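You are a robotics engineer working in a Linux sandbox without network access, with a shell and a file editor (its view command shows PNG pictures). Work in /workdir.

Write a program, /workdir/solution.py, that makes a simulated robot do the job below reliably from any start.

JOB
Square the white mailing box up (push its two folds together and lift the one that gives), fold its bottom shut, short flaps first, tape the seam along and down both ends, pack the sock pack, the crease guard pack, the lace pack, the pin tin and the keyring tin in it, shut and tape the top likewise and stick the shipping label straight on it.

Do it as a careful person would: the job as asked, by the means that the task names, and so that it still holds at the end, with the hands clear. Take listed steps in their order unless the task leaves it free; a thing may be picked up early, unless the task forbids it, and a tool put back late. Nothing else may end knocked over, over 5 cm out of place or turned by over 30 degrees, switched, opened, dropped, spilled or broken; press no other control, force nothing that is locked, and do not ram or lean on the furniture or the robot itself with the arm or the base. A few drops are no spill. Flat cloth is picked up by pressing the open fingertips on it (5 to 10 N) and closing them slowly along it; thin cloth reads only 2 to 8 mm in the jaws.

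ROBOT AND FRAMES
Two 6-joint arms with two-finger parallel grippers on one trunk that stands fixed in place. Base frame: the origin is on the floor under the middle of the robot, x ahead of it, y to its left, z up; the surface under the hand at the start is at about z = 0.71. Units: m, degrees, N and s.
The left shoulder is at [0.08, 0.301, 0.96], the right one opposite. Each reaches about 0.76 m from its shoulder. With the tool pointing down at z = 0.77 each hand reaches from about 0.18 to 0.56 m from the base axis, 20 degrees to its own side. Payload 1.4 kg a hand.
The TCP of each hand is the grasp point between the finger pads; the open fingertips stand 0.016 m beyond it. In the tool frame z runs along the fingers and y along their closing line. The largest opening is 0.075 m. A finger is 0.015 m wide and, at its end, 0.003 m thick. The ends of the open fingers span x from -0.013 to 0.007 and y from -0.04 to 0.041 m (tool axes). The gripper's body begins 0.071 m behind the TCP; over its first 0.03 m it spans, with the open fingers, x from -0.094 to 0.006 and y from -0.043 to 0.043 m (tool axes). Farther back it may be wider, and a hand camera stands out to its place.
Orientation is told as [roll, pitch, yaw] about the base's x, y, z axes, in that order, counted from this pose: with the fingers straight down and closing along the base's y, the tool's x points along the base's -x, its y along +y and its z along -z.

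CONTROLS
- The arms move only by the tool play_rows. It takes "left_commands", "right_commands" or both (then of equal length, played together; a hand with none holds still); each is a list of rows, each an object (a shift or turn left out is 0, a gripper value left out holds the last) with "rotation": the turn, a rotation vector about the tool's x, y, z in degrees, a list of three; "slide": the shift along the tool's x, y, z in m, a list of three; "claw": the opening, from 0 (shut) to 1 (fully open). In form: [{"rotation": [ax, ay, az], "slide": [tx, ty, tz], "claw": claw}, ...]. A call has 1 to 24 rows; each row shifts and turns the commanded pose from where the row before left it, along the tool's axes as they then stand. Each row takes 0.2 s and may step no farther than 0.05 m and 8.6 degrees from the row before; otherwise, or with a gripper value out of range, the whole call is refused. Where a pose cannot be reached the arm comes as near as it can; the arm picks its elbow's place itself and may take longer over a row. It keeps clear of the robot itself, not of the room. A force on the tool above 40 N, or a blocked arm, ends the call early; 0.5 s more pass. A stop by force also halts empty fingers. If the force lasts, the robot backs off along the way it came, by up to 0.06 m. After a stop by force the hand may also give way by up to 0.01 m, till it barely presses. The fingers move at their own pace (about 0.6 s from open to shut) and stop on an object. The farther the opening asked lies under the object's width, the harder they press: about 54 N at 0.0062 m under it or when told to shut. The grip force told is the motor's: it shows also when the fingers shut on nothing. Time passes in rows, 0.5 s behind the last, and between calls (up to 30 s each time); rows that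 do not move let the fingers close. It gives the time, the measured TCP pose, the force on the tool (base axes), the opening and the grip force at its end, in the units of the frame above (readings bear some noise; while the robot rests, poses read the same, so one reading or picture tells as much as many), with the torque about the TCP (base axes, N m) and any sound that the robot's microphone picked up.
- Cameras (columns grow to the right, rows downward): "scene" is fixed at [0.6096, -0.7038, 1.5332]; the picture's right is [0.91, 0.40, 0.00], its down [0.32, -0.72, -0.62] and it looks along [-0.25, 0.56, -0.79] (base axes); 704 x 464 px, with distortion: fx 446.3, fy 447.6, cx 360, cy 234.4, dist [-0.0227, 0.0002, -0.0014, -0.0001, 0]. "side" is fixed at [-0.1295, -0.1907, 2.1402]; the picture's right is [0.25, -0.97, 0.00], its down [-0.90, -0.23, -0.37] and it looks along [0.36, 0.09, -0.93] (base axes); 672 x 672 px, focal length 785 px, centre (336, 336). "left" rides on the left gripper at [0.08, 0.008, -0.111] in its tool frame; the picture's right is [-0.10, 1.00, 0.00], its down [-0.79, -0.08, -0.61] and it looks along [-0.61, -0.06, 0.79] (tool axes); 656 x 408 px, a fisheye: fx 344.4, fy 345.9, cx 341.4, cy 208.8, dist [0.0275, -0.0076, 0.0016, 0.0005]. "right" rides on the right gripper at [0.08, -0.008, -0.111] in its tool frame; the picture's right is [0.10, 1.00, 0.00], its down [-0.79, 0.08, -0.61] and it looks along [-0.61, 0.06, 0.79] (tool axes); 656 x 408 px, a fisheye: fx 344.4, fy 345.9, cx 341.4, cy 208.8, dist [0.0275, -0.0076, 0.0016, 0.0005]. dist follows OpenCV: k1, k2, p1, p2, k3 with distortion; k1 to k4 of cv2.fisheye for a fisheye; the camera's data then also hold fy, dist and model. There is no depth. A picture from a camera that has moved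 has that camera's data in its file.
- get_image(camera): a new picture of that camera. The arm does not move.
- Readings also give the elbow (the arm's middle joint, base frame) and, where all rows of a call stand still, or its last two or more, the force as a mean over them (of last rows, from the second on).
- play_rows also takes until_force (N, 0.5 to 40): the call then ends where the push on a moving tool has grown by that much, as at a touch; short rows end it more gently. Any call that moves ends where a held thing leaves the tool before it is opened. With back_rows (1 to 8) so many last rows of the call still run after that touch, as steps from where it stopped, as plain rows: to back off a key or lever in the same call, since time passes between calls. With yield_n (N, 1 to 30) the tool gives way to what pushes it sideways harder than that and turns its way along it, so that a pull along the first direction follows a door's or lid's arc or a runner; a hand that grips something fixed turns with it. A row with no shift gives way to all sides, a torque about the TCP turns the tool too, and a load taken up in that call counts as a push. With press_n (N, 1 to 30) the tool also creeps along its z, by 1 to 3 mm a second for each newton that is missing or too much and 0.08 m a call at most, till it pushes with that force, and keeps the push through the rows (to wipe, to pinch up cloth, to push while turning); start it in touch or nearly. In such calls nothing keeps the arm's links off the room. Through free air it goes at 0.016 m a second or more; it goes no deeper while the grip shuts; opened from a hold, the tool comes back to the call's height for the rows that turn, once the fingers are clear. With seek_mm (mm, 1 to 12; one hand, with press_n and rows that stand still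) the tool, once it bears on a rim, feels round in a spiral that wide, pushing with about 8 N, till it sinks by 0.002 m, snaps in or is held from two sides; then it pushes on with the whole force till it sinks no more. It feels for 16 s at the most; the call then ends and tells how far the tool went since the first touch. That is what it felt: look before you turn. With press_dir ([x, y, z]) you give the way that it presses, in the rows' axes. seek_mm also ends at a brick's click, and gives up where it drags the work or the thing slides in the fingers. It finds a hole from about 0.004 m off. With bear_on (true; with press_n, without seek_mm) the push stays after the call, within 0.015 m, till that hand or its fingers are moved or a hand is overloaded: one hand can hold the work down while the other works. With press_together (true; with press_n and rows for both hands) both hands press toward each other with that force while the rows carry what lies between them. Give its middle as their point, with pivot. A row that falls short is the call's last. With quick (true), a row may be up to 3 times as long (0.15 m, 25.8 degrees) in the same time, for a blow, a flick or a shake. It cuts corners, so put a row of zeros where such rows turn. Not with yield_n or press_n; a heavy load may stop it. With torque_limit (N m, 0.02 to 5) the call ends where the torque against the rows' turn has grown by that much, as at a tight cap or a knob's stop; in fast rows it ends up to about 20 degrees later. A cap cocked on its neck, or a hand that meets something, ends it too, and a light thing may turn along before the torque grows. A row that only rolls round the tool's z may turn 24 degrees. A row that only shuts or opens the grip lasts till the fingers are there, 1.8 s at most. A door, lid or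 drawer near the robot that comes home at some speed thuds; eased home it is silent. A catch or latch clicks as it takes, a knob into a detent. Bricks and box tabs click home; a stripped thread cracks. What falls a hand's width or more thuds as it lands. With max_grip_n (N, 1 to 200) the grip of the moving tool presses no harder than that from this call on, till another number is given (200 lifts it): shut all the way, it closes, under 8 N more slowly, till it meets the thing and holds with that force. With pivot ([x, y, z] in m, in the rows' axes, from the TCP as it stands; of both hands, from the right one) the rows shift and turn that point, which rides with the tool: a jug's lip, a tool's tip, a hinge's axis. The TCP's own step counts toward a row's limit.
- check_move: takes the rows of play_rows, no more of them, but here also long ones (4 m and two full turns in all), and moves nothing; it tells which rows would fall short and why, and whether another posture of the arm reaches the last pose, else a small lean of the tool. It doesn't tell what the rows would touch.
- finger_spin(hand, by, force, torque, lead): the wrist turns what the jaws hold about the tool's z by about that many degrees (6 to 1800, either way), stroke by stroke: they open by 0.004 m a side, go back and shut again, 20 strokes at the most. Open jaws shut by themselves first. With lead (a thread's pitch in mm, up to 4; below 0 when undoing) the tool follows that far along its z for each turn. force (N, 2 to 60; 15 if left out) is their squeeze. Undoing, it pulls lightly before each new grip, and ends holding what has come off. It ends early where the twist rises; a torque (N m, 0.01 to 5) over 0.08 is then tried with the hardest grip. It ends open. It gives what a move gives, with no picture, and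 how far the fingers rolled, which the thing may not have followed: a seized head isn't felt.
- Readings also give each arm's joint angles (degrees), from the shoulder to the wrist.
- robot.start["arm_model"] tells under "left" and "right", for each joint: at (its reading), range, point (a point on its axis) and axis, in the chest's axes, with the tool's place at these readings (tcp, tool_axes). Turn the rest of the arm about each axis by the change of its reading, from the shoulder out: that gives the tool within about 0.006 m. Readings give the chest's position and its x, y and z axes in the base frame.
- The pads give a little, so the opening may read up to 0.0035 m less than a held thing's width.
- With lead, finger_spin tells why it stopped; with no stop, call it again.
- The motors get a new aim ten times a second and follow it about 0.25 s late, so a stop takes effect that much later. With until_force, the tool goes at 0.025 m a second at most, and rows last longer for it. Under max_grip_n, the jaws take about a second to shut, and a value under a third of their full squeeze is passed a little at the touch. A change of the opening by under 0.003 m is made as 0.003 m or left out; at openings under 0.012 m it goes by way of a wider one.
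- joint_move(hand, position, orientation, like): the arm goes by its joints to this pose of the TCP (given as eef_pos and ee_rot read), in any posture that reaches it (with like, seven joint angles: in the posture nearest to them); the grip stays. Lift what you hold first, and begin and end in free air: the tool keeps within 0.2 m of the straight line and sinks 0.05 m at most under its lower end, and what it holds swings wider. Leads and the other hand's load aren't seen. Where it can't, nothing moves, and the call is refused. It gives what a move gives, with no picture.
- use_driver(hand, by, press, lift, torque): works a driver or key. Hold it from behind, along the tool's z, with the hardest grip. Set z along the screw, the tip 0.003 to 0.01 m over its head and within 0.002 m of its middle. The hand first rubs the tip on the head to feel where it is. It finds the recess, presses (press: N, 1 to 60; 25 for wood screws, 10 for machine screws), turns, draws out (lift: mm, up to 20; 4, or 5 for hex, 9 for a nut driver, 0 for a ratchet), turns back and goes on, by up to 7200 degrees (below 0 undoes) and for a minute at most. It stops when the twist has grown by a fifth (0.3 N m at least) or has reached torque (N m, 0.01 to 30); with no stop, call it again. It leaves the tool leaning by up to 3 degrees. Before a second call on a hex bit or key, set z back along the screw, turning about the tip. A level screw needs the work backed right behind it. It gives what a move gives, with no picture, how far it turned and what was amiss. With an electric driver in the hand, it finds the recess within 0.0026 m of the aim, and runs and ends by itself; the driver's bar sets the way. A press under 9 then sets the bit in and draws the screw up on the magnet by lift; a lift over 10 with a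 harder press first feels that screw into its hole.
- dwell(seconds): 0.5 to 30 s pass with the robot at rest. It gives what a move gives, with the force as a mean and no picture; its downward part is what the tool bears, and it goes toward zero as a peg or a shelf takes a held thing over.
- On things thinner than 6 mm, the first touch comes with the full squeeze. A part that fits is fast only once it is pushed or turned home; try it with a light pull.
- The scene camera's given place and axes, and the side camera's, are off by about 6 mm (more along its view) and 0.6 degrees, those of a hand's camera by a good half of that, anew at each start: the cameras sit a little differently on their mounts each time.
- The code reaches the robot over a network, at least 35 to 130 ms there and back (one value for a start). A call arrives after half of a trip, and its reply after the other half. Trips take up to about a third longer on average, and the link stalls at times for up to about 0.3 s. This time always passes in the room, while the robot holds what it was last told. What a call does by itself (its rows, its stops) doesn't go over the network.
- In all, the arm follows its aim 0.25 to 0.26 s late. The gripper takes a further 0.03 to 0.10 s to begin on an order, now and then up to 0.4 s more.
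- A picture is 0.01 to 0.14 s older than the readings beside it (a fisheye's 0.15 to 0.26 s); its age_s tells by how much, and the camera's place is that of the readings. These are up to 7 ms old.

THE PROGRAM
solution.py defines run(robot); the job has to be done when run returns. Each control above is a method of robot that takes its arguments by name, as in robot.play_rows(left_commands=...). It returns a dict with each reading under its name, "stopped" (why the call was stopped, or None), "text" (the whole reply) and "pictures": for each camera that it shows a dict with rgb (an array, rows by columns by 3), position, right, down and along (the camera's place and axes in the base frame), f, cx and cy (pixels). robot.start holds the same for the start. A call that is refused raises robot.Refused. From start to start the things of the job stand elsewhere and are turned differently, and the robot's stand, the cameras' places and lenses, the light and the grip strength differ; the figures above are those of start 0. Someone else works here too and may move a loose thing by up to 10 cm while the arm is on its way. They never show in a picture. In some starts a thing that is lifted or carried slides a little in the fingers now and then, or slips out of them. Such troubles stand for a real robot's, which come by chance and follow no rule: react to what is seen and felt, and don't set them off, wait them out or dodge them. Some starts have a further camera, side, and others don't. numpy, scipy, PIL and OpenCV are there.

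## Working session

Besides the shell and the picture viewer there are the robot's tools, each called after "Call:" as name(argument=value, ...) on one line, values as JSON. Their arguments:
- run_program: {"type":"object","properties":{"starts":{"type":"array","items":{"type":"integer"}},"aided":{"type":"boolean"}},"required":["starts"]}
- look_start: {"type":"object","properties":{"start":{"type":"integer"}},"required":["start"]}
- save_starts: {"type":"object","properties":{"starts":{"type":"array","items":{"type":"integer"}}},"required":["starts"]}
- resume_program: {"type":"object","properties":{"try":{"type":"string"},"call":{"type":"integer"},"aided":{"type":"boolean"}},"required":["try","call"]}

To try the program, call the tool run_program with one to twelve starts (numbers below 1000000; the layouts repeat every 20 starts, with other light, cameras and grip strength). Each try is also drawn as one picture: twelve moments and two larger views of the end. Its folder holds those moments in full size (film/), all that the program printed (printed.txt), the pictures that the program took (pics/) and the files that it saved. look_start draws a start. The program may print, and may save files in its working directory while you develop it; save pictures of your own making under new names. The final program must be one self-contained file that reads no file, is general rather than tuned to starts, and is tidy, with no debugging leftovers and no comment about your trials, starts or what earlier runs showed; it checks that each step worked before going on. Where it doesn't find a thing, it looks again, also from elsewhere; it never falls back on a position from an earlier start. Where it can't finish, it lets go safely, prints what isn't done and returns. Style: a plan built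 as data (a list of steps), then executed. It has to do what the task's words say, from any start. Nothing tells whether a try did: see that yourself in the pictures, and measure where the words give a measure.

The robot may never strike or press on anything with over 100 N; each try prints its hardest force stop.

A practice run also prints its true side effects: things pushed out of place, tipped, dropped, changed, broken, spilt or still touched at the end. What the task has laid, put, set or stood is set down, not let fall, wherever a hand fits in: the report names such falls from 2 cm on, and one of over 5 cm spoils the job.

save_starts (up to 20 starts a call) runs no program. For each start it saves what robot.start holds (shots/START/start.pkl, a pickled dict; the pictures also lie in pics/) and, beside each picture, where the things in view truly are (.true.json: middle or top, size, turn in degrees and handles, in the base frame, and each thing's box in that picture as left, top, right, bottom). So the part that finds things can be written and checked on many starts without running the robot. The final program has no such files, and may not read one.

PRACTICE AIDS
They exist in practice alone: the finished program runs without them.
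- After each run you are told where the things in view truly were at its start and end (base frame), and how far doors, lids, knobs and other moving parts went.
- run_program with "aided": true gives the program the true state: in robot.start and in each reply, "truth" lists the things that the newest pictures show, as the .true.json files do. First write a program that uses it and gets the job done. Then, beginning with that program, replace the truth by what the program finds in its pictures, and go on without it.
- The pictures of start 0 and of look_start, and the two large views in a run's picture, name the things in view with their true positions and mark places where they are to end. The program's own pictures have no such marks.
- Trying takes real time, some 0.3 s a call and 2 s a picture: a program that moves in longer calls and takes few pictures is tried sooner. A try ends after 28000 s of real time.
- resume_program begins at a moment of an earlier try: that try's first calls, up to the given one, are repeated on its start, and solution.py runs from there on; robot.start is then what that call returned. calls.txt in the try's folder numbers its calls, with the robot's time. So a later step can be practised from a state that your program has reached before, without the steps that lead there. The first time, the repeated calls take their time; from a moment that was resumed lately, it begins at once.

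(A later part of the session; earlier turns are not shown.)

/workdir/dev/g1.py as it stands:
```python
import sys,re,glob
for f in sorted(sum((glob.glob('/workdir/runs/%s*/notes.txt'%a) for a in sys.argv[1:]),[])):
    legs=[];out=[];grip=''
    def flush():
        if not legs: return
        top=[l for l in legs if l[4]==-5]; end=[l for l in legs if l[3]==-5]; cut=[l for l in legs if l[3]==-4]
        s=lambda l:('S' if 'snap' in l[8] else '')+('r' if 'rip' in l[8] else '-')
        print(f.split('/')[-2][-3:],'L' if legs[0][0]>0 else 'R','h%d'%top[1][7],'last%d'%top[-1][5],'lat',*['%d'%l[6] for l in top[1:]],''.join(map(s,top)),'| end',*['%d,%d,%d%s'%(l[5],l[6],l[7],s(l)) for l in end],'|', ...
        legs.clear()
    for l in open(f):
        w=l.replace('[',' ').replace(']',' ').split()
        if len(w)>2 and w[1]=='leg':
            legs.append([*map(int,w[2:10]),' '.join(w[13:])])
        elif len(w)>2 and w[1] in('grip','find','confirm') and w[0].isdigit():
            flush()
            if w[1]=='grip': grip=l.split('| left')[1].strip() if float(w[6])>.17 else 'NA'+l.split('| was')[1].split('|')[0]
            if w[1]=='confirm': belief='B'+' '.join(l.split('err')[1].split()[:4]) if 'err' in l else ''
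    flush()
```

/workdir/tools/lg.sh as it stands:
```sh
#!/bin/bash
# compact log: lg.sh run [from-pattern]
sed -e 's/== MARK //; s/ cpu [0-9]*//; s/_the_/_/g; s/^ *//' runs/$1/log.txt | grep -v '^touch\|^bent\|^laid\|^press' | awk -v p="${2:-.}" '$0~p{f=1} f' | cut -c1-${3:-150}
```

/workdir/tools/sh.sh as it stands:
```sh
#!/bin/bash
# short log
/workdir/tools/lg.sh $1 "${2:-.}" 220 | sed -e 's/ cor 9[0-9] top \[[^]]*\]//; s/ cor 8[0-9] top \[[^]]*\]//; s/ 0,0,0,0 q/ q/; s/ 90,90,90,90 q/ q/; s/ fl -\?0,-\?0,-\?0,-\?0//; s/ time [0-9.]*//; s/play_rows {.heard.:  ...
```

Call:
run_program(starts=[180,181,184,186,187,190,191,192,193,198], aided=true)

```text
start 180: the program ran to its end; ended at 1881 s after 948 calls; force stops 0; side effects: none; picture: runs/089_start180/film.png
truly, at the start (base frame, m): white mailing box middle [0.335, 0.035, 0.712], turned -90.0 degrees; sock pack middle [0.445, 0.37, 0.735], turned -90.0 degrees; white mailing box inside top [0.29, 0.035, 0.798], turned -90.0 degrees; crease guard pack middle [0.35, 0.375, 0.733], turned -90.0 degrees; lace pack middle [0.26, 0.38, 0.729], turned -90.0 degrees; pin tin middle [0.405, 0.25, 0.729], turned -90.0 degrees; keyring tin middle [0.29, 0.255, 0.727], turned -90.0 degrees; shipping label middle [0.37, -0.512, 0.791], turned -90.0 degrees; white mailing box front bottom flap middle [0.241, 0.035, 0.712], turned to 0.0 degrees (shut 90.0, open 0.0); white mailing box left bottom flap middle [0.245, 0.07, 0.719], turned to 0.0 degrees (shut 90.0, open 0.0); white mailing box left wall middle [0.335, 0.07, 0.719], turned to 2.0 degrees (shut 90.0, open 0.0); white mailing box back bottom flap middle [0.241, -0.135, 0.722], turned to 0.0 degrees (shut 90.0, open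 0.0); white mailing box back wall middle [0.335, -0.135, 0.722], turned to 178.0 degrees (shut 90.0, open 0.0); white mailing box left top flap middle [0.425, 0.07, 0.719], turned to 0.0 degrees (shut 90.0, open 0.0); white mailing box front top flap middle [0.429, 0.035, 0.712], turned to 0.0 degrees (shut 90.0, open 0.0); white mailing box right bottom flap middle [0.245, -0.17, 0.715], turned to -0.0 degrees (shut 90.0, open 0.0)
truly, at the end (base frame, m): white mailing box middle [0.447, 0.011, 0.762], turned -96.0 degrees; sock pack middle [0.397, 0.002, 0.736], turned -94.0 degrees; white mailing box inside top [0.36, 0.02, 0.718], turned -96.0 degrees; crease guard pack middle [0.323, 0.005, 0.733], turned -94.0 degrees; pin tin middle [0.321, 0.029, 0.762], turned -147.0 degrees; keyring tin middle [0.31, -0.025, 0.762], turned -110.0 degrees; shipping label middle [0.41, 0.013, 0.815], turned -6.0 degrees; label feeder middle [0.396, -0.512, 0.753], turned -90.0 degrees; red tape gun middle [0.365, -0.368, 0.745], turned -1.0 degrees; tan work board middle [0.365, -0.44, 0.713], turned -90.0 degrees; prize board middle [0.35, 0.325, 0.713], turned -90.0 degrees; red t-shirt middle [0.474, 0.629, 0.75], its own corners (two of the hem, then the upper outer ends) [[0.555, 0.584, 0.716], [0.387, 0.559, 0.726], [0.41, 0.616, 0.715], [0.51, 0.629, 0.715]], the middle of its top edge [0.387, 0.689, 0.72], 19% lying open; white mailing box left wall middle [0.372, 0.138, 0.762], turned to 87.8 degrees (shut 90.0, open 0.0); white mailing box left top flap middle [0.369, 0.095, 0.809], turned to 89.9 degrees (shut 90.0, open 0.0); white mailing box right wall middle [0.348, -0.105, 0.762], turned to 87.8 degrees (shut 90.0, open 0.0); white mailing box right top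 flap middle [0.351, -0.061, 0.809], turned to 89.9 degrees (shut 90.0, open 0.0)
truly, parts that move: white mailing box front bottom flap turns from 90 (shut) to 0 (open) degrees: 0 at the start, 0 to 90.3 on the way, 90 at the end; white mailing box left bottom flap turns from 90 (shut) to 0 (open) degrees: 0 at the start, 0 to 149.3 on the way, 89.7 at the end; white mailing box left wall turns from 90 (shut) to 0 (open) degrees: 2 at the start, 2 to 135 on the way, 87.8 at the end; white mailing box back bottom flap turns from 90 (shut) to 0 (open) degrees: 0 at the start, 0 to 90.3 on the way, 90 at the end; white mailing box back wall turns from 90 (shut) to 0 (open) degrees: 178 at the start, 45 to 178 on the way, 92.2 at the end; white mailing box left top flap turns from 90 (shut) to 0 (open) degrees: 0 at the start, 0 to 149.2 on the way, 89.9 at the end; white mailing box front top flap turns from 90 (shut) to 0 (open) degrees: 0 at the start, -0.8 to 90.3 on the way, 90.2 at the end; white mailing box right bottom flap turns from 90 (shut) to 0 (open) degrees: -0 at the start, -0 to 148.7 on the way, 89.7 at the end

start 181: the program ran to its end; ended at 660 s after 329 calls; force stops 0; side effects: tape gun is still touched; picture: runs/089_start181/film.png
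truly, at the start (base frame, m): white mailing box middle [0.339, -0.001, 0.712], turned -105.0 degrees; sock pack middle [0.431, 0.329, 0.735], turned -93.0 degrees; white mailing box inside top [0.296, 0.011, 0.798], turned -105.0 degrees; crease guard pack middle [0.336, 0.339, 0.733], turned -93.0 degrees; lace pack middle [0.247, 0.348, 0.729], turned -93.0 degrees; pin tin middle [0.385, 0.211, 0.729], turned -93.0 degrees; keyring tin middle [0.271, 0.221, 0.727], turned -93.0 degrees; shipping label middle [0.363, -0.593, 0.791], turned -88.0 degrees; prize board middle [0.334, 0.289, 0.713], turned -93.0 degrees; white mailing box front bottom flap middle [0.249, 0.023, 0.712], turned to 0.0 degrees (shut 90.0, open 0.0); white mailing box left bottom flap middle [0.261, 0.056, 0.719], turned to 0.0 degrees (shut 90.0, open 0.0); white mailing box left wall middle [0.348, 0.033, 0.719], turned to 2.0 degrees (shut 90.0, open 0.0); white mailing box back bottom flap middle [0.205, -0.141, 0.722], turned to 0.0 degrees (shut 90.0, open 0.0); white mailing box back wall middle [0.296, -0.165, 0.722], turned to 178.0 degrees (shut 90.0, open 0.0); white mailing box front top flap middle [0.43, -0.025, 0.712], turned to 0.0 degrees (shut 90.0, open 0.0); white mailing box left top flap middle [0.435, 0.01, 0.719], turned to 0.0 degrees (shut 90.0, open 0.0)
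truly, at the end (base frame, m): white mailing box middle [0.279, 0.009, 0.846], turned -93.0 degrees; sock pack middle [0.431, 0.329, 0.735], turned -93.0 degrees; white mailing box inside top [0.365, 0.004, 0.891], turned -93.0 degrees; crease guard pack middle [0.336, 0.339, 0.733], turned -93.0 degrees; lace pack middle [0.247, 0.348, 0.729], turned -93.0 degrees; keyring tin middle [0.271, 0.221, 0.727], turned -93.0 degrees; shipping label middle [0.363, -0.593, 0.791], turned -88.0 degrees; red tape gun middle [0.471, 0.093, 1.065], turned 55.0 degrees; white mailing box back bottom flap middle [0.409, -0.004, 0.897], turned to 90.3 degrees (shut 90.0, open 0.0); white mailing box left bottom flap middle [0.369, 0.08, 0.893], turned to 90.5 degrees (shut 90.0, open 0.0); white mailing box front bottom flap middle [0.322, 0.007, 0.897], turned to 90.3 degrees (shut 90.0, open 0.0); white mailing box back wall middle [0.452, -0.007, 0.846], turned to 92.0 degrees (shut 90.0, open 0.0); white mailing box right bottom flap middle [0.362, -0.077, 0.893], turned to 90.1 degrees (shut 90.0, open 0.0); white mailing box left wall middle [0.373, 0.123, 0.846], turned to 88.0 degrees (shut 90.0, open 0.0); white mailing box right wall middle [0.358, -0.12, 0.846], turned to 88.0 degrees (shut 90.0, open 0.0); white mailing box back top flap middle [0.45, -0.007, 0.753], turned to 1.6 degrees (shut 90.0, open 0.0)
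truly, parts that move: white mailing box front bottom flap turns from 90 (shut) to 0 (open) degrees: 0 at the start, -2.7 to 90.3 on the way, 90.3 at the end; white mailing box left bottom flap turns from 90 (shut) to 0 (open) degrees: 0 at the start, 0 to 149.5 on the way, 90.5 at the end; white mailing box left wall turns from 90 (shut) to 0 (open) degrees: 2 at the start, 2 to 135 on the way, 88 at the end; white mailing box back bottom flap turns from 90 (shut) to 0 (open) degrees: 0 at the start, -2.7 to 90.3 on the way, 90.3 at the end; white mailing box back wall turns from 90 (shut) to 0 (open) degrees: 178 at the start, 45 to 178 on the way, 92 at the end; white mailing box front top flap turns from 90 (shut) to 0 (open) degrees: 0 at the start, -0.7 to 1.6 on the way, -0.4 at the end; white mailing box left top flap turns from 90 (shut) to 0 (open) degrees: 0 at the start, 0 to 0 on the way, 0 at the end; white mailing box right top flap turns from 90 (shut) to 0 (open) degrees: -0 at the start, -0 to -0 on the way, 0 at the end
STOPPED could not take the tape gun in the right hand

start 184: the program ran to its end; ended at 2131 s after 1099 calls; force stops 0; side effects: tape gun is still touched; picture: runs/089_start184/film.png
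truly, at the start (base frame, m): white mailing box middle [0.319, 0.042, 0.712], turned -88.0 degrees; sock pack middle [0.445, 0.42, 0.735], turned -90.0 degrees; white mailing box inside top [0.274, 0.041, 0.798], turned -88.0 degrees; crease guard pack middle [0.35, 0.425, 0.733], turned -90.0 degrees; lace pack middle [0.26, 0.43, 0.729], turned -90.0 degrees; pin tin middle [0.405, 0.3, 0.729], turned -90.0 degrees; keyring tin middle [0.29, 0.305, 0.727], turned -90.0 degrees; shipping label middle [0.382, -0.465, 0.791], turned -88.0 degrees; red tape gun middle [0.37, -0.318, 0.745], turned 2.0 degrees; label feeder middle [0.408, -0.464, 0.753], turned -88.0 degrees; prize board middle [0.35, 0.375, 0.713], turned -90.0 degrees; tan work board middle [0.375, -0.393, 0.713], turned -88.0 degrees; white mailing box right wall middle [0.326, -0.163, 0.715], turned to 2.0 degrees (shut 90.0, open 0.0); white mailing box right bottom flap middle [0.236, -0.165, 0.715], turned to -0.0 degrees (shut 90.0, open 0.0); white mailing box back wall middle [0.324, -0.127, 0.722], turned to 178.0 degrees (shut 90.0, open 0.0); white mailing box back bottom flap middle [0.231, -0.13, 0.722], turned to 0.0 degrees (shut 90.0, open 0.0)
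truly, at the end (base frame, m): white mailing box middle [0.458, 0.01, 0.762], turned -89.0 degrees; sock pack middle [0.411, 0.001, 0.736], turned 95.0 degrees; white mailing box inside top [0.371, 0.009, 0.718], turned -89.0 degrees; crease guard pack middle [0.336, -0.005, 0.733], turned 94.0 degrees; lace pack middle [0.4, -0.004, 0.768], turned 93.0 degrees; pin tin middle [0.331, 0.013, 0.762], turned -138.0 degrees; keyring tin middle [0.328, -0.044, 0.763], turned 120.0 degrees; shipping label middle [0.382, -0.465, 0.791], turned -88.0 degrees; white mailing box right top flap middle [0.373, -0.068, 0.809], turned to 90.0 degrees (shut 90.0, open 0.0); white mailing box right wall middle [0.373, -0.112, 0.762], turned to 90.8 degrees (shut 90.0, open 0.0); white mailing box back top flap middle [0.327, 0.011, 0.813], turned to 90.3 degrees (shut 90.0, open 0.0); red tape gun middle [0.365, 0.231, 1.004], turned -82.0 degrees; white mailing box front top flap middle [0.415, 0.01, 0.813], turned to 90.3 degrees (shut 90.0, open 0.0); white mailing box back wall middle [0.284, 0.01, 0.762], turned to 89.2 degrees (shut 90.0, open 0.0); white mailing box back bottom flap middle [0.327, 0.011, 0.712], turned to 90.0 degrees (shut 90.0, open 0.0); white mailing box left top flap middle [0.369, 0.089, 0.809], turned to 90.5 degrees (shut 90.0, open 0.0)
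truly, parts that move: white mailing box right wall turns from 90 (shut) to 0 (open) degrees: 2 at the start, 2 to 135 on the way, 90.8 at the end; white mailing box right bottom flap turns from 90 (shut) to 0 (open) degrees: -0 at the start, -0 to 149.7 on the way, 89.7 at the end; white mailing box back wall turns from 90 (shut) to 0 (open) degrees: 178 at the start, 45 to 178 on the way, 89.2 at the end; white mailing box back bottom flap turns from 90 (shut) to 0 (open) degrees: 0 at the start, 0 to 90.3 on the way, 90 at the end; white mailing box left wall turns from 90 (shut) to 0 (open) degrees: 2 at the start, 2 to 135 on the way, 90.9 at the end; white mailing box left bottom flap turns from 90 (shut) to 0 (open) degrees: 0 at the start, 0 to 149.3 on the way, 89.7 at the end; white mailing box left top flap turns from 90 (shut) to 0 (open) degrees: 0 at the start, -0.2 to 149.3 on the way, 90.5 at the end; white mailing box front bottom flap turns from 90 (shut) to 0 (open) degrees: 0 at the start, 0 to 90.3 on the way, 90 at the end
STOPPED could not tape the left half of the top seam

start 186: the program ran to its end; ended at 2133 s after 1094 calls; force stops 0; side effects: none; picture: runs/089_start186/film.png
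truly, at the start (base frame, m): white mailing box middle [0.389, 0.144, 0.712], turned -84.0 degrees; sock pack middle [0.517, 0.465, 0.735], turned -94.0 degrees; white mailing box inside top [0.345, 0.139, 0.798], turned -84.0 degrees; crease guard pack middle [0.422, 0.477, 0.733], turned -94.0 degrees; lace pack middle [0.333, 0.488, 0.729], turned -94.0 degrees; pin tin middle [0.469, 0.348, 0.729], turned -94.0 degrees; keyring tin middle [0.355, 0.361, 0.727], turned -94.0 degrees; shipping label middle [0.483, -0.506, 0.791], turned -90.0 degrees; white mailing box back bottom flap middle [0.315, -0.035, 0.722], turned to 0.0 degrees (shut 90.0, open 0.0); white mailing box front bottom flap middle [0.296, 0.134, 0.712], turned to 0.0 degrees (shut 90.0, open 0.0); white mailing box left bottom flap middle [0.296, 0.169, 0.719], turned to 0.0 degrees (shut 90.0, open 0.0); white mailing box back wall middle [0.408, -0.025, 0.722], turned to 178.0 degrees (shut 90.0, open 0.0); white mailing box left wall middle [0.385, 0.179, 0.719], turned to 2.0 degrees (shut 90.0, open 0.0); white mailing box back top flap middle [0.501, -0.015, 0.722], turned to 0.0 degrees (shut 90.0, open 0.0); white mailing box front top flap middle [0.482, 0.154, 0.712], turned to 0.0 degrees (shut 90.0, open 0.0); white mailing box left top flap middle [0.475, 0.189, 0.719], turned to 0.0 degrees (shut 90.0, open 0.0)
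truly, at the end (base frame, m): white mailing box middle [0.454, 0.004, 0.762], turned -90.0 degrees; sock pack middle [0.404, -0.01, 0.736], turned 95.0 degrees; white mailing box inside top [0.367, 0.003, 0.718], turned -90.0 degrees; crease guard pack middle [0.33, -0.024, 0.733], turned 92.0 degrees; lace pack middle [0.396, -0.01, 0.768], turned 93.0 degrees; pin tin middle [0.319, 0.054, 0.742], turned 168.0 degrees; keyring tin middle [0.316, -0.041, 0.762], turned 136.0 degrees; shipping label middle [0.41, 0.004, 0.815], turned 1.0 degrees; prize board middle [0.419, 0.427, 0.713], turned -94.0 degrees; label feeder middle [0.509, -0.506, 0.753], turned -90.0 degrees; tan work board middle [0.478, -0.434, 0.713], turned -90.0 degrees; red tape gun middle [0.483, -0.362, 0.745], turned -1.0 degrees; white mailing box left wall middle [0.366, 0.122, 0.762], turned to 88.1 degrees (shut 90.0, open 0.0); white mailing box right wall middle [0.368, -0.121, 0.762], turned to 88.1 degrees (shut 90.0, open 0.0); white mailing box left top flap middle [0.368, 0.079, 0.806], turned to 94.2 degrees (shut 90.0, open 0.0); white mailing box right top flap middle [0.366, -0.078, 0.809], turned to 89.9 degrees (shut 90.0, open 0.0)
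truly, parts that move: white mailing box back bottom flap turns from 90 (shut) to 0 (open) degrees: 0 at the start, -1.5 to 90.3 on the way, 90 at the end; white mailing box front bottom flap turns from 90 (shut) to 0 (open) degrees: 0 at the start, -1.4 to 90.3 on the way, 90 at the end; white mailing box left bottom flap turns from 90 (shut) to 0 (open) degrees: 0 at the start, 0 to 149.7 on the way, 89.7 at the end; white mailing box back wall turns from 90 (shut) to 0 (open) degrees: 178 at the start, 45 to 178 on the way, 91.9 at the end; white mailing box left wall turns from 90 (shut) to 0 (open) degrees: 2 at the start, 2 to 135 on the way, 88.1 at the end; white mailing box back top flap turns from 90 (shut) to 0 (open) degrees: 0 at the start, 0 to 90.3 on the way, 90.2 at the end; white mailing box front top flap turns from 90 (shut) to 0 (open) degrees: 0 at the start, -0.1 to 90.3 on the way, 90.2 at the end; white mailing box left top flap turns from 90 (shut) to 0 (open) degrees: 0 at the start, 0 to 155.2 on the way, 94.2 at the end

start 187: the program ran to its end; ended at 990 s after 514 calls; force stops 0; side effects: tape gun is still touched; picture: runs/089_start187/film.png
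truly, at the start (base frame, m): white mailing box middle [0.465, -0.11, 0.712], turned -87.0 degrees; sock pack middle [0.507, 0.147, 0.735], turned 179.0 degrees; white mailing box inside top [0.42, -0.113, 0.798], turned -87.0 degrees; crease guard pack middle [0.513, 0.242, 0.733], turned 179.0 degrees; lace pack middle [0.519, 0.332, 0.729], turned 179.0 degrees; pin tin middle [0.387, 0.189, 0.729], turned 179.0 degrees; keyring tin middle [0.394, 0.304, 0.727], turned 179.0 degrees; shipping label middle [0.51, -0.62, 0.791], turned -90.0 degrees; white mailing box front bottom flap middle [0.371, -0.116, 0.712], turned to 0.0 degrees (shut 90.0, open 0.0); white mailing box left bottom flap middle [0.373, -0.081, 0.719], turned to 0.0 degrees (shut 90.0, open 0.0); white mailing box back bottom flap middle [0.381, -0.285, 0.722], turned to 0.0 degrees (shut 90.0, open 0.0); white mailing box left wall middle [0.463, -0.075, 0.719], turned to 2.0 degrees (shut 90.0, open 0.0); white mailing box back wall middle [0.475, -0.28, 0.722], turned to 178.0 degrees (shut 90.0, open 0.0); white mailing box right bottom flap middle [0.387, -0.32, 0.715], turned to -0.0 degrees (shut 90.0, open 0.0); white mailing box right wall middle [0.477, -0.315, 0.715], turned to 2.0 degrees (shut 90.0, open 0.0); white mailing box left top flap middle [0.552, -0.07, 0.719], turned to 0.0 degrees (shut 90.0, open 0.0)
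truly, at the end (base frame, m): white mailing box middle [0.316, -0.035, 0.846], turned -90.0 degrees; sock pack middle [0.508, 0.147, 0.735], turned 179.0 degrees; white mailing box inside top [0.402, -0.035, 0.891], turned -90.0 degrees; crease guard pack middle [0.513, 0.242, 0.733], turned 179.0 degrees; lace pack middle [0.519, 0.332, 0.729], turned 179.0 degrees; pin tin middle [0.388, 0.189, 0.729], turned 179.0 degrees; keyring tin middle [0.394, 0.304, 0.727], turned 179.0 degrees; shipping label middle [0.51, -0.62, 0.791], turned -90.0 degrees; red tape gun middle [0.402, -0.246, 1.062], turned 88.0 degrees; white mailing box left wall middle [0.403, 0.087, 0.846], turned to 90.0 degrees (shut 90.0, open 0.0); white mailing box left bottom flap middle [0.403, 0.044, 0.893], turned to 90.2 degrees (shut 90.0, open 0.0); white mailing box front bottom flap middle [0.359, -0.035, 0.897], turned to 90.3 degrees (shut 90.0, open 0.0); white mailing box left top flap middle [0.403, 0.086, 0.757], turned to 0.6 degrees (shut 90.0, open 0.0); white mailing box back bottom flap middle [0.446, -0.035, 0.897], turned to 90.0 degrees (shut 90.0, open 0.0); white mailing box front top flap middle [0.317, -0.035, 0.753], turned to 1.4 degrees (shut 90.0, open 0.0); white mailing box back wall middle [0.489, -0.035, 0.846], turned to 90.0 degrees (shut 90.0, open 0.0)
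truly, parts that move: white mailing box front bottom flap turns from 90 (shut) to 0 (open) degrees: 0 at the start, 0 to 90.3 on the way, 90.3 at the end; white mailing box left bottom flap turns from 90 (shut) to 0 (open) degrees: 0 at the start, -1.2 to 149.3 on the way, 90.2 at the end; white mailing box back bottom flap turns from 90 (shut) to 0 (open) degrees: 0 at the start, 0 to 90.3 on the way, 90 at the end; white mailing box left wall turns from 90 (shut) to 0 (open) degrees: 2 at the start, 2 to 135 on the way, 90 at the end; white mailing box back wall turns from 90 (shut) to 0 (open) degrees: 178 at the start, 45 to 178 on the way, 90 at the end; white mailing box right bottom flap turns from 90 (shut) to 0 (open) degrees: -0 at the start, -1.4 to 149.8 on the way, 90.7 at the end; white mailing box right wall turns from 90 (shut) to 0 (open) degrees: 2 at the start, 2 to 135 on the way, 90.1 at the end; white mailing box left top flap turns from 90 (shut) to 0 (open) degrees: 0 at the start, 0 to 2.3 on the way, 0.6 at the end
STOPPED could not tape the right half of the bottom seam

start 190: the program ran to its end; ended at 1237 s after 630 calls; force stops 0; side effects: none; picture: runs/089_start190/film.png
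truly, at the start (base frame, m): white mailing box middle [0.381, -0.056, 0.712], turned -95.0 degrees; sock pack middle [0.495, 0.27, 0.735], turned -90.0 degrees; white mailing box inside top [0.337, -0.052, 0.798], turned -95.0 degrees; crease guard pack middle [0.4, 0.275, 0.733], turned -90.0 degrees; lace pack middle [0.31, 0.28, 0.729], turned -90.0 degrees; pin tin middle [0.455, 0.15, 0.729], turned -90.0 degrees; keyring tin middle [0.34, 0.155, 0.727], turned -90.0 degrees; shipping label middle [0.425, -0.643, 0.791], turned -92.0 degrees; white mailing box back wall middle [0.367, -0.225, 0.722], turned to 178.0 degrees (shut 90.0, open 0.0); white mailing box back bottom flap middle [0.273, -0.217, 0.722], turned to 0.0 degrees (shut 90.0, open 0.0); white mailing box back top flap middle [0.46, -0.233, 0.722], turned to 0.0 degrees (shut 90.0, open 0.0); white mailing box left wall middle [0.384, -0.021, 0.719], turned to 2.0 degrees (shut 90.0, open 0.0); white mailing box front bottom flap middle [0.288, -0.048, 0.712], turned to 0.0 degrees (shut 90.0, open 0.0); white mailing box front top flap middle [0.475, -0.064, 0.712], turned to 0.0 degrees (shut 90.0, open 0.0); white mailing box left bottom flap middle [0.295, -0.013, 0.719], turned to 0.0 degrees (shut 90.0, open 0.0); white mailing box left top flap middle [0.474, -0.029, 0.719], turned to 0.0 degrees (shut 90.0, open 0.0)
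truly, at the end (base frame, m): white mailing box middle [0.459, -0.041, 0.762], turned -93.0 degrees; sock pack middle [0.41, -0.05, 0.736], turned 89.0 degrees; white mailing box inside top [0.372, -0.036, 0.718], turned -93.0 degrees; crease guard pack middle [0.333, -0.05, 0.733], turned -91.0 degrees; lace pack middle [0.401, -0.052, 0.768], turned 90.0 degrees; pin tin middle [0.456, 0.151, 0.729], turned -94.0 degrees; keyring tin middle [0.34, 0.155, 0.727], turned -90.0 degrees; shipping label middle [0.425, -0.644, 0.791], turned -92.0 degrees; prize board middle [0.4, 0.225, 0.713], turned -90.0 degrees; white mailing box right top flap middle [0.365, -0.159, 0.852], turned to 0.4 degrees (shut 90.0, open 0.0); white mailing box left wall middle [0.379, 0.084, 0.762], turned to 88.4 degrees (shut 90.0, open 0.0); white mailing box left top flap middle [0.379, 0.084, 0.852], turned to -0.8 degrees (shut 90.0, open 0.0); white mailing box back top flap middle [0.286, -0.035, 0.856], turned to 1.1 degrees (shut 90.0, open 0.0); white mailing box left bottom flap middle [0.378, 0.04, 0.716], turned to 89.9 degrees (shut 90.0, open 0.0); white mailing box front top flap middle [0.459, -0.041, 0.856], turned to -0.5 degrees (shut 90.0, open 0.0); white mailing box right wall middle [0.365, -0.16, 0.762], turned to 88.4 degrees (shut 90.0, open 0.0)
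truly, parts that move: white mailing box back wall turns from 90 (shut) to 0 (open) degrees: 178 at the start, 45 to 178 on the way, 91.6 at the end; white mailing box back bottom flap turns from 90 (shut) to 0 (open) degrees: 0 at the start, 0 to 90.3 on the way, 90.1 at the end; white mailing box back top flap turns from 90 (shut) to 0 (open) degrees: 0 at the start, 0 to 1.9 on the way, 1.1 at the end; white mailing box left wall turns from 90 (shut) to 0 (open) degrees: 2 at the start, 2 to 135 on the way, 88.4 at the end; white mailing box front bottom flap turns from 90 (shut) to 0 (open) degrees: 0 at the start, 0 to 90.3 on the way, 90.2 at the end; white mailing box front top flap turns from 90 (shut) to 0 (open) degrees: 0 at the start, -0.6 to 1.4 on the way, -0.5 at the end; white mailing box left bottom flap turns from 90 (shut) to 0 (open) degrees: 0 at the start, -0.8 to 148.6 on the way, 89.9 at the end; white mailing box left top flap turns from 90 (shut) to 0 (open) degrees: 0 at the start, -0.8 to 0.3 on the way, -0.8 at the end
STOPPED could not pack the pin tin

start 191: the program ran to its end; ended at 2070 s after 1098 calls; force stops 0; side effects: none; picture: runs/089_start191/film.png
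truly, at the start (base frame, m): white mailing box middle [0.458, 0.039, 0.712], turned -82.0 degrees; sock pack middle [0.595, 0.37, 0.735], turned -90.0 degrees; white mailing box inside top [0.414, 0.033, 0.798], turned -82.0 degrees; crease guard pack middle [0.5, 0.375, 0.733], turned -90.0 degrees; lace pack middle [0.41, 0.38, 0.729], turned -90.0 degrees; pin tin middle [0.555, 0.25, 0.729], turned -90.0 degrees; keyring tin middle [0.44, 0.255, 0.727], turned -90.0 degrees; shipping label middle [0.537, -0.521, 0.791], turned -83.0 degrees; red tape gun middle [0.512, -0.376, 0.745], turned 7.0 degrees; tan work board middle [0.523, -0.45, 0.713], turned -83.0 degrees; label feeder middle [0.563, -0.518, 0.753], turned -83.0 degrees; white mailing box right bottom flap middle [0.397, -0.177, 0.715], turned to -0.0 degrees (shut 90.0, open 0.0); white mailing box back bottom flap middle [0.388, -0.142, 0.722], turned to 0.0 degrees (shut 90.0, open 0.0); white mailing box right wall middle [0.486, -0.165, 0.715], turned to 2.0 degrees (shut 90.0, open 0.0); red t-shirt middle [0.623, 0.629, 0.75], its own corners (two of the hem, then the upper outer ends) [[0.705, 0.584, 0.716], [0.537, 0.56, 0.726], [0.56, 0.616, 0.715], [0.66, 0.629, 0.715]], the middle of its top edge [0.537, 0.689, 0.72], 19% lying open; white mailing box back wall middle [0.481, -0.13, 0.722], turned to 178.0 degrees (shut 90.0, open 0.0)
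truly, at the end (base frame, m): sock pack middle [0.454, 0.0, 0.736], turned -86.0 degrees; white mailing box inside top [0.409, 0.013, 0.718], turned -92.0 degrees; crease guard pack middle [0.376, 0.0, 0.733], turned -93.0 degrees; lace pack middle [0.444, -0.004, 0.768], turned -90.0 degrees; pin tin middle [0.372, 0.031, 0.761], turned 97.0 degrees; keyring tin middle [0.368, -0.025, 0.762], turned -138.0 degrees; shipping label middle [0.461, 0.016, 0.815], turned -3.0 degrees; prize board middle [0.5, 0.325, 0.713], turned -90.0 degrees; tan work board middle [0.526, -0.454, 0.713], turned -83.0 degrees; red tape gun middle [0.523, -0.38, 0.745], turned 6.0 degrees; label feeder middle [0.565, -0.521, 0.753], turned -83.0 degrees; white mailing box left wall middle [0.414, 0.135, 0.762], turned to 90.2 degrees (shut 90.0, open 0.0); white mailing box left top flap middle [0.412, 0.092, 0.809], turned to 90.6 degrees (shut 90.0, open 0.0); white mailing box right wall middle [0.405, -0.109, 0.762], turned to 90.2 degrees (shut 90.0, open 0.0); white mailing box right top flap middle [0.407, -0.065, 0.809], turned to 89.9 degrees (shut 90.0, open 0.0)
truly, parts that move: white mailing box right bottom flap turns from 90 (shut) to 0 (open) degrees: -0 at the start, -0.1 to 149.6 on the way, 89.7 at the end; white mailing box back bottom flap turns from 90 (shut) to 0 (open) degrees: 0 at the start, 0 to 90.3 on the way, 90 at the end; white mailing box right wall turns from 90 (shut) to 0 (open) degrees: 2 at the start, 2 to 135 on the way, 90.2 at the end; white mailing box back wall turns from 90 (shut) to 0 (open) degrees: 178 at the start, 45 to 178 on the way, 89.8 at the end; white mailing box left bottom flap turns from 90 (shut) to 0 (open) degrees: 0 at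 the start, 0 to 149.6 on the way, 89.7 at the end; white mailing box front bottom flap turns from 90 (shut) to 0 (open) degrees: 0 at the start, 0 to 90.3 on the way, 90 at the end; white mailing box left wall turns from 90 (shut) to 0 (open) degrees: 2 at the start, 2 to 135 on the way, 90.2 at the end; white mailing box left top flap turns from 90 (shut) to 0 (open) degrees: 0 at the start, 0 to 149.8 on the way, 90.6 at the end

start 192: the program ran to its end; ended at 488 s after 292 calls; force stops 0; side effects: none; picture: runs/089_start192/film.png
truly, at the start (base frame, m): white mailing box middle [0.231, 0.14, 0.712], turned -80.0 degrees; sock pack middle [0.395, 0.47, 0.735], turned -90.0 degrees; white mailing box inside top [0.187, 0.133, 0.798], turned -80.0 degrees; crease guard pack middle [0.3, 0.475, 0.733], turned -90.0 degrees; lace pack middle [0.21, 0.48, 0.729], turned -90.0 degrees; pin tin middle [0.355, 0.35, 0.729], turned -90.0 degrees; keyring tin middle [0.24, 0.355, 0.727], turned -90.0 degrees; shipping label middle [0.311, -0.44, 0.791], turned -90.0 degrees; white mailing box back wall middle [0.26, -0.027, 0.722], turned to 178.0 degrees (shut 90.0, open 0.0); white mailing box back top flap middle [0.353, -0.011, 0.722], turned to 0.0 degrees (shut 90.0, open 0.0); white mailing box back bottom flap middle [0.168, -0.043, 0.722], turned to 0.0 degrees (shut 90.0, open 0.0); white mailing box front top flap middle [0.324, 0.157, 0.712], turned to 0.0 degrees (shut 90.0, open 0.0); white mailing box left wall middle [0.225, 0.175, 0.719], turned to 2.0 degrees (shut 90.0, open 0.0); white mailing box left top flap middle [0.314, 0.19, 0.719], turned to 0.0 degrees (shut 90.0, open 0.0); white mailing box front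 bottom flap middle [0.139, 0.124, 0.712], turned to 0.0 degrees (shut 90.0, open 0.0); white mailing box left bottom flap middle [0.137, 0.159, 0.719], turned to 0.0 degrees (shut 90.0, open 0.0)
truly, at the end (base frame, m): white mailing box middle [0.296, 0.036, 0.712], turned -89.0 degrees; sock pack middle [0.395, 0.47, 0.735], turned -90.0 degrees; white mailing box inside top [0.252, 0.036, 0.798], turned -89.0 degrees; crease guard pack middle [0.3, 0.475, 0.733], turned -90.0 degrees; lace pack middle [0.21, 0.48, 0.729], turned -90.0 degrees; pin tin middle [0.355, 0.35, 0.729], turned -90.0 degrees; keyring tin middle [0.24, 0.355, 0.727], turned -90.0 degrees; shipping label middle [0.31, -0.439, 0.791], turned -90.0 degrees; white mailing box back bottom flap middle [0.204, -0.099, 0.821], turned to -1.0 degrees (shut 90.0, open 0.0); white mailing box left bottom flap middle [0.206, 0.09, 0.768], turned to -1.0 degrees (shut 90.0, open 0.0); white mailing box back wall middle [0.298, -0.098, 0.82], turned to 142.1 degrees (shut 90.0, open 0.0); white mailing box left wall middle [0.296, 0.091, 0.767], turned to 37.9 degrees (shut 90.0, open 0.0); white mailing box front bottom flap middle [0.202, 0.035, 0.712], turned to 0.7 degrees (shut 90.0, open 0.0); white mailing box back top flap middle [0.391, -0.097, 0.82], turned to 0.6 degrees (shut 90.0, open 0.0); white mailing box right bottom flap middle [0.208, -0.152, 0.765], turned to 1.0 degrees (shut 90.0, open 0.0); white mailing box left top flap middle [0.386, 0.092, 0.768], turned to -0.6 degrees (shut 90.0, open 0.0)
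truly, parts that move: white mailing box back wall turns from 90 (shut) to 0 (open) degrees: 178 at the start, 45 to 178 on the way, 142.1 at the end; white mailing box back top flap turns from 90 (shut) to 0 (open) degrees: 0 at the start, 0 to 0.6 on the way, 0.6 at the end; white mailing box back bottom flap turns from 90 (shut) to 0 (open) degrees: 0 at the start, -1.6 to 0.4 on the way, -1 at the end; white mailing box front top flap turns from 90 (shut) to 0 (open) degrees: 0 at the start, 0 to 3.1 on the way, 1.1 at the end; white mailing box left wall turns from 90 (shut) to 0 (open) degrees: 2 at the start, 2 to 135 on the way, 37.9 at the end; white mailing box left top flap turns from 90 (shut) to 0 (open) degrees: 0 at the start, -0.6 to 0.4 on the way, -0.6 at the end; white mailing box front bottom flap turns from 90 (shut) to 0 (open) degrees: 0 at the start, 0 to 0.8 on the way, 0.7 at the end; white mailing box left bottom flap turns from 90 (shut) to 0 (open) degrees: 0 at the start, -1.8 to 0.3 on the way, -1 at the end
STOPPED could not turn the box bottom up

start 193: the program ran to its end; ended at 1612 s after 834 calls; force stops 0; side effects: none; picture: runs/089_start193/film.png
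truly, at the start (base frame, m): white mailing box middle [0.365, -0.097, 0.712], turned -89.0 degrees; sock pack middle [0.429, 0.28, 0.735], turned -86.0 degrees; white mailing box inside top [0.32, -0.098, 0.798], turned -89.0 degrees; crease guard pack middle [0.333, 0.279, 0.733], turned -86.0 degrees; lace pack middle [0.243, 0.278, 0.729], turned -86.0 degrees; pin tin middle [0.396, 0.158, 0.729], turned -86.0 degrees; keyring tin middle [0.281, 0.155, 0.727], turned -86.0 degrees; shipping label middle [0.382, -0.624, 0.791], turned -85.0 degrees; prize board middle [0.337, 0.229, 0.713], turned -86.0 degrees; white mailing box back wall middle [0.367, -0.267, 0.722], turned to 178.0 degrees (shut 90.0, open 0.0); white mailing box back bottom flap middle [0.273, -0.268, 0.722], turned to 0.0 degrees (shut 90.0, open 0.0); white mailing box right wall middle [0.368, -0.302, 0.715], turned to 2.0 degrees (shut 90.0, open 0.0); white mailing box back top flap middle [0.461, -0.266, 0.722], turned to 0.0 degrees (shut 90.0, open 0.0); white mailing box right bottom flap middle [0.278, -0.303, 0.715], turned to -0.0 degrees (shut 90.0, open 0.0); white mailing box front bottom flap middle [0.271, -0.098, 0.712], turned to 0.0 degrees (shut 90.0, open 0.0); white mailing box left wall middle [0.364, -0.062, 0.719], turned to 2.0 degrees (shut 90.0, open 0.0)
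truly, at the end (base frame, m): white mailing box middle [0.512, -0.048, 0.762], turned -92.0 degrees; sock pack middle [0.463, -0.057, 0.736], turned -88.0 degrees; white mailing box inside top [0.425, -0.045, 0.718], turned -92.0 degrees; crease guard pack middle [0.387, -0.06, 0.733], turned -91.0 degrees; lace pack middle [0.46, -0.062, 0.768], turned -88.0 degrees; pin tin middle [0.392, -0.029, 0.761], turned 167.0 degrees; keyring tin middle [0.385, -0.091, 0.762], turned -100.0 degrees; shipping label middle [0.382, -0.624, 0.791], turned -85.0 degrees; white mailing box right top flap middle [0.422, -0.126, 0.812], turned to 86.6 degrees (shut 90.0, open 0.0); white mailing box back top flap middle [0.342, -0.046, 0.856], turned to 5.7 degrees (shut 90.0, open 0.0); white mailing box left top flap middle [0.428, 0.032, 0.809], turned to 90.0 degrees (shut 90.0, open 0.0); white mailing box right wall middle [0.421, -0.169, 0.762], turned to 88.8 degrees (shut 90.0, open 0.0); white mailing box front top flap middle [0.478, -0.047, 0.84], turned to 52.1 degrees (shut 90.0, open 0.0); white mailing box left wall middle [0.429, 0.075, 0.762], turned to 88.8 degrees (shut 90.0, open 0.0); white mailing box back wall middle [0.338, -0.046, 0.762], turned to 91.2 degrees (shut 90.0, open 0.0); prize board middle [0.336, 0.228, 0.713], turned -87.0 degrees
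truly, parts that move: white mailing box back wall turns from 90 (shut) to 0 (open) degrees: 178 at the start, 45 to 178 on the way, 91.2 at the end; white mailing box back bottom flap turns from 90 (shut) to 0 (open) degrees: 0 at the start, 0 to 90.3 on the way, 90 at the end; white mailing box right wall turns from 90 (shut) to 0 (open) degrees: 2 at the start, 2 to 135 on the way, 88.8 at the end; white mailing box back top flap turns from 90 (shut) to 0 (open) degrees: 0 at the start, 0 to 16.2 on the way, 5.7 at the end; white mailing box right bottom flap turns from 90 (shut) to 0 (open) degrees: -0 at the start, -0 to 149.5 on the way, 89.7 at the end; white mailing box front bottom flap turns from 90 (shut) to 0 (open) degrees: 0 at the start, 0 to 90.3 on the way, 90 at the end; white mailing box left wall turns from 90 (shut) to 0 (open) degrees: 2 at the start, 2 to 135 on the way, 88.8 at the end; white mailing box left bottom flap turns from 90 (shut) to 0 (open) degrees: 0 at the start, 0 to 150 on the way, 89.7 at the end
STOPPED could not fold the long top flaps

start 198: the program ran to its end; ended at 2111 s after 1071 calls; force stops 0; side effects: none; picture: runs/089_start198/film.png
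truly, at the start (base frame, m): white mailing box middle [0.385, 0.135, 0.712], turned -90.0 degrees; sock pack middle [0.495, 0.47, 0.735], turned -90.0 degrees; white mailing box inside top [0.34, 0.135, 0.798], turned -90.0 degrees; crease guard pack middle [0.4, 0.475, 0.733], turned -90.0 degrees; lace pack middle [0.31, 0.48, 0.729], turned -90.0 degrees; pin tin middle [0.455, 0.35, 0.729], turned -90.0 degrees; keyring tin middle [0.34, 0.355, 0.727], turned -90.0 degrees; shipping label middle [0.42, -0.412, 0.791], turned -90.0 degrees; label feeder middle [0.446, -0.412, 0.753], turned -90.0 degrees; red tape gun middle [0.413, -0.265, 0.745], turned 0.0 degrees; tan work board middle [0.415, -0.34, 0.713], turned -90.0 degrees; prize board middle [0.4, 0.425, 0.713], turned -90.0 degrees; white mailing box left bottom flap middle [0.295, 0.17, 0.719], turned to 0.0 degrees (shut 90.0, open 0.0); white mailing box left wall middle [0.385, 0.17, 0.719], turned to 2.0 degrees (shut 90.0, open 0.0); white mailing box right wall middle [0.385, -0.07, 0.715], turned to 2.0 degrees (shut 90.0, open 0.0); white mailing box right top flap middle [0.475, -0.07, 0.715], turned to -0.0 degrees (shut 90.0, open 0.0)
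truly, at the end (base frame, m): white mailing box middle [0.454, 0.005, 0.762], turned -91.0 degrees; sock pack middle [0.404, -0.007, 0.736], turned 90.0 degrees; white mailing box inside top [0.367, 0.006, 0.718], turned -91.0 degrees; crease guard pack middle [0.33, -0.008, 0.734], turned 90.0 degrees; lace pack middle [0.394, -0.006, 0.768], turned 89.0 degrees; pin tin middle [0.325, 0.016, 0.764], turned 127.0 degrees; keyring tin middle [0.317, -0.037, 0.762], turned 73.0 degrees; shipping label middle [0.413, 0.001, 0.815], turned -1.0 degrees; label feeder middle [0.447, -0.412, 0.753], turned -90.0 degrees; prize board middle [0.4, 0.425, 0.713], turned -90.0 degrees; tan work board middle [0.416, -0.34, 0.713], turned -90.0 degrees; red tape gun middle [0.422, -0.267, 0.745], turned -1.0 degrees; white mailing box left wall middle [0.369, 0.125, 0.762], turned to 87.8 degrees (shut 90.0, open 0.0); white mailing box right wall middle [0.365, -0.119, 0.762], turned to 87.8 degrees (shut 90.0, open 0.0); white mailing box left top flap middle [0.37, 0.082, 0.809], turned to 89.9 degrees (shut 90.0, open 0.0); white mailing box right top flap middle [0.364, -0.076, 0.809], turned to 89.9 degrees (shut 90.0, open 0.0)
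truly, parts that move: white mailing box left bottom flap turns from 90 (shut) to 0 (open) degrees: 0 at the start, 0 to 149.4 on the way, 89.7 at the end; white mailing box left wall turns from 90 (shut) to 0 (open) degrees: 2 at the start, 2 to 135 on the way, 87.8 at the end; white mailing box right wall turns from 90 (shut) to 0 (open) degrees: 2 at the start, 2 to 135 on the way, 87.8 at the end; white mailing box right top flap turns from 90 (shut) to 0 (open) degrees: -0 at the start, -1.5 to 107.2 on the way, 89.9 at the end; white mailing box front bottom flap turns from 90 (shut) to 0 (open) degrees: 0 at the start, -1.1 to 90.3 on the way, 90 at the end; white mailing box left top flap turns from 90 (shut) to 0 (open) degrees: 0 at the start, 0 to 148.3 on the way, 89.9 at the end; white mailing box back bottom flap turns from 90 (shut) to 0 (open) degrees: 0 at the start, -1.1 to 90.3 on the way, 90 at the end; white mailing box back wall turns from 90 (shut) to 0 (open) degrees: 178 at the start, 45 to 178 on the way, 92.2 at the end
```

```bash
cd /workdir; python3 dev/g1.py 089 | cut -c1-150
```

```text
180 L h13 last106 lat 0 2 2 0 rrrrr | end 139,-2,-16r 138,2,-32r 137,2,-46r | -S- | -0 1 -1 p 0.8 s -0.2 B-0 0 -1 -0.4
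180 R h11 last101 lat -1 -1 1 1 0 2 rrrrrrr | end 137,-4,-17r 136,5,-37r 137,0,-51r | --S- | -1 -0 -2 p -0.5 s 0.1 B-3 0 -1 0.2
180 L h15 last103 lat 5 2 -1 0 rrrrr | end 136,-3,-18r 135,2,-32r 135,1,-45r | -S- | 0 0 -1 p 0.6 s -0.5 B-1 0 -2 0.4
180 R h12 last104 lat 1 1 1 -1 0 1 rrrrrrr | end 140,-4,-15- 140,2,-34r 140,3,-49r | -S- | -1 -0 -3 p -1.2 s -0.1 B-2 3 -2 -0.2
181 L h12 last104 lat 1 1 0 1 r-rrr | end 141,-5,-23r 139,1,-36r 139,1,-54r | -S- | 1 2 1 p 0.7 s 0.1 B-1 1 1 -0.3
184 L h14 last102 lat 7 5 0 -2 r-rrr | end 139,-2,-22r 136,2,-35r 137,1,-52r | --S- | 0 1 -1 p -0.0 s 0.5 B-0 -1 -1 0.5
184 R h12 last106 lat -3 -2 -3 -2 0 1 r--Srrrr | end 138,-2,-13r 137,3,-31r 138,3,-48- | rS- | -1 1 -7 p -0.8 s -0.2 B0 -0 -1 0.1
184 R h11 last107 lat -3 0 0 1 -1 -1 rrrrrrr | end 136,-2,-14r 136,-1,-31- 135,0,-46- | r-S- | -3 1 -7 p -0.8 s 0.1 B-0 -1 -1 -0.0
184 L h12 last143 lat 2 -3 -3 -7 rr-r- | end 143,-7,-6- 142,-7,-11- 142,-5,-28- | --S- | -2 -1 -1 p 0.2 s -0.5 B-1 -1 0 0.5
184 L h13 last146 lat 3 -2 -4 -7 rrr-- | end 105,-6,42- |  | -1 -2 -2 p 0.8 s -0.4 B-3 3 0 2.0
184 L h14 last116 lat 4 0 -3 -5 rrrr- | end 93,-1,63- 85,0,64- |  | 0 -1 -2 p 0.5 s 0.1 B-2 -2 0 -0.0
184 L h12 last114 lat 3 -2 -4 -4 rrrr- | end 95,-2,56- 84,2,58- |  | -1 -1 -1 p 0.2 s -0.1 B-1 1 1 0.7
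186 L h13 last106 lat -1 0 0 -1 rrrrr | end 137,-2,-17r 134,2,-32- 135,0,-48r | --S- | 0 1 -0 p 0.3 s 0.1 B1 2 -0 -0.4
186 R h13 last107 lat 0 1 1 0 -1 -1 rrrrrrr | end 137,-1,-8- 136,2,-25r 136,1,-43r | --S- | -2 -2 -1 p -2.0 s -0.0 B0 1 -1 -0.1
186 L h11 last111 lat 0 1 0 -1 rrrrr | end 134,-2,-11- 132,0,-26r 132,0,-41r | -S- | -0 -2 -1 p 0.6 s -1.2 B0 1 1 -0.1
186 R h11 last100 lat 0 1 1 2 0 0 rrrrrrr | end 138,-3,-18r 137,2,-35r 138,0,-51r | -Sr | -0 -2 2 p -0.1 s 0.1 B-0 3 1 -0.3
187 L h14 last98 lat 7 8 5 1 r-rrr | end 137,-2,-21r 135,5,-36- 135,-1,-52r | --S- | 2 -4 -5 p 0.7 s -0.1 B-2 -1 2 -0.1
187 R h18 last90 lat 9 11 13 15 14 14 ------- | end 139,1,-5- 83,40,24- |  | NA 11 -3 -16 p 6.5 s -0.1  B-2 4 2 -0.6
187 R h22 last97 lat 11 10 8 7 5 3 ------- | end 146,7,-20r 141,3,-24- 142,-3,-35r | --S- | NA 10 -4 -15 p 6.1 s -0.9  B-4 -3 2 -0.4
187 R h28 last97 lat 14 12 11 7 -5 -3 rr--Srrr | end 153,8,-28Sr 147,8,-30- 148,-3,-38- | rS- | NA 23 -4 -0 p -1.2 s -0.4  B-4 -0 2 0.2
187 R h29 last84 lat 16 14 14 13 13 13 rr---S-- | end |  | NA 27 -4 0 p -1.4 s -0.9  B-3 -2 2 -0.0
190 L h13 last105 lat 3 3 0 0 r-rrr | end 139,0,-18r 137,5,-33r 138,2,-47r | -S- | 1 -1 -2 p 0.8 s -0.1 B-1 -0 1 0.0
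190 R h13 last102 lat 3 2 2 -1 -1 -1 rrrrrrr | end 140,-1,-20r 140,5,-36r 141,3,-51r | --S- | 0 -2 1 p -0.8 s 0.4 B-1 5 1 0.5
191 L h14 last106 lat -1 -2 1 0 rrrrr | end 141,-4,-21r 139,1,-30r 140,0,-49r | --S- | 4 1 -1 p 0.1 s 0.2 B0 1 0 0.3
191 R h14 last109 lat -2 -2 -1 1 1 0 rrrrrrr | end 143,-6,-13r 142,6,-29r 143,4,-43r | --S- | NA 4 2 3 p 0.4 s 0.2  B1 2 -0 -0.1
191 L h13 last105 lat 4 3 1 -1 r-rrr | end 142,-3,-21r 141,-1,-33r 141,2,-49r | --S- | 3 2 0 p -0.0 s 0.2 B2 -1 0 0.2
191 R h10 last109 lat -4 -2 -2 1 1 2 rrrrrrr | end 137,-1,-16r 136,0,-30r 136,0,-47r | --S- | NA -2 1 -3 p 1.2 s -0.4  B-2 -1 -0 0.4
193 L h11 last104 lat 1 0 0 -1 rrrrr | end 134,4,-20r 134,3,-30r 134,0,-49r | -S- | 1 -2 -3 p 0.1 s 0.0 B-3 2 2 0.0
193 R h12 last105 lat 1 0 0 1 0 -2 rrrrrrr | end 134,4,-16r 135,0,-29r 135,0,-46- | rS- | -0 -3 1 p 0.0 s 0.3 B-3 2 2 0.2
198 L h14 last101 lat 5 7 4 1 r-rrr | end 137,3,-23r 136,3,-38- 136,3,-55r | -S- | 1 -1 -1 p 0.3 s 0.3 B-1 -0 0 0.2
198 R h12 last103 lat -2 -1 -1 0 2 -1 rrrrrrr | end 138,-3,-17r 137,1,-34r 137,0,-50r | -S- | NA -0 -1 2 p -0.5 s 0.5  B-2 0 0 0.4
198 L h12 last106 lat 4 4 2 0 rrrrr | end 134,4,-19r 134,1,-33r 133,1,-50r | --S- | 1 -1 -2 p 0.6 s 0.0 B-1 2 2 -0.1
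198 R h11 last102 lat 1 1 2 1 2 2 rrrrrrr | end 138,-4,-18r 138,1,-36r 138,0,-50r | -S- | -0 -1 -2 p -1.2 s 0.1 B-3 1 2 0.8
```

```bash
cd /workdir; tools/sh.sh 089_start181 "gun_in_right" | cut -c1-200; awk '$1>=268' runs/089_start181/notes.txt | grep "meet\|grip" | cut -c1-140
```

```text
take_tape_gun_in_right_hand#0 c238
take the tape gun in the right hand: the left hand has missed the tape gun
take_tape_gun_in_right_hand#1 c274
take the tape gun in the right hand: the left hand has missed the tape gun
take_tape_gun_in_right_hand#2 c292
take the tape gun in the right hand: the left hand has missed the tape gun
take_tape_gun_in_right_hand#3 c309
take the tape gun in the right hand: the left hand has missed the tape gun
stopped c329
    grip #13 right 1 q 0.13 w 212 moved 15 mm 3 deg | was 3 -0 -10 p 1.6 s -0.3 | left 17 -0 -8 p 4.3 s -0.3
    grip #14 left 0 q 0.37 w 313 moved 9 mm 0 deg | was 6 2 -7 p 1.2 s 0.1 | left 1 2 1 p 0.7 s 0.1
    grip #17 left 0 q 0.31 w 151 moved 4 mm 3 deg | was 1 -1 0 p 0.9 s -0.9 | left -3 -1 5 p 3.9 s -0.8
    grip #18 right 1 q 0.14 w 264 moved 17 mm 8 deg | was 3 1 -13 p 8.2 s 0.3 | left -1 1 -1 p 0.6 s 0.2
271 gripped left 0
276 meet [  0.367  -0.052   1.129 -11.342 -60.     60.011] 0.713
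283 grip #19 right 1 q 0.08 w 249 moved 22 mm 11 deg | was 3 1 -15 p 9.7 s 0.1 | left -1 1 0 p -0.9 s -0.1
    grip #19 right 1 q 0.08 w 249 moved 22 mm 11 deg | was 3 1 -15 p 9.7 s 0.1 | left -1 1 0 p -0.9 s -0.1
289 gripped left 0
293 meet [  0.436   0.052   1.13    4.586 -60.     59.97 ] 0.7192
300 grip #20 right 1 q -0.01 w 232 moved 91 mm 27 deg | was -15 1 -54 p 49.0 s 5.7 | left -16 1 14 p 22.1 s 1.1
    grip #20 right 1 q -0.01 w 232 moved 91 mm 27 deg | was -15 1 -54 p 49.0 s 5.7 | left -16 1 14 p 22.1 s 1.1
306 gripped left 0
310 meet [  0.472   0.047   1.131   8.181 -59.929  58.304] 0.7203
318 grip #21 right 1 q -0.04 w 212 moved 89 mm 31 deg | was -20 1 -58 p 54.6 s 7.3 | left 3 1 9 p 23.9 s 1.0
    grip #21 right 1 q -0.04 w 212 moved 89 mm 31 deg | was -20 1 -58 p 54.6 s 7.3 | left 3 1 9 p 23.9 s 1.0
326 gripped left 0
```

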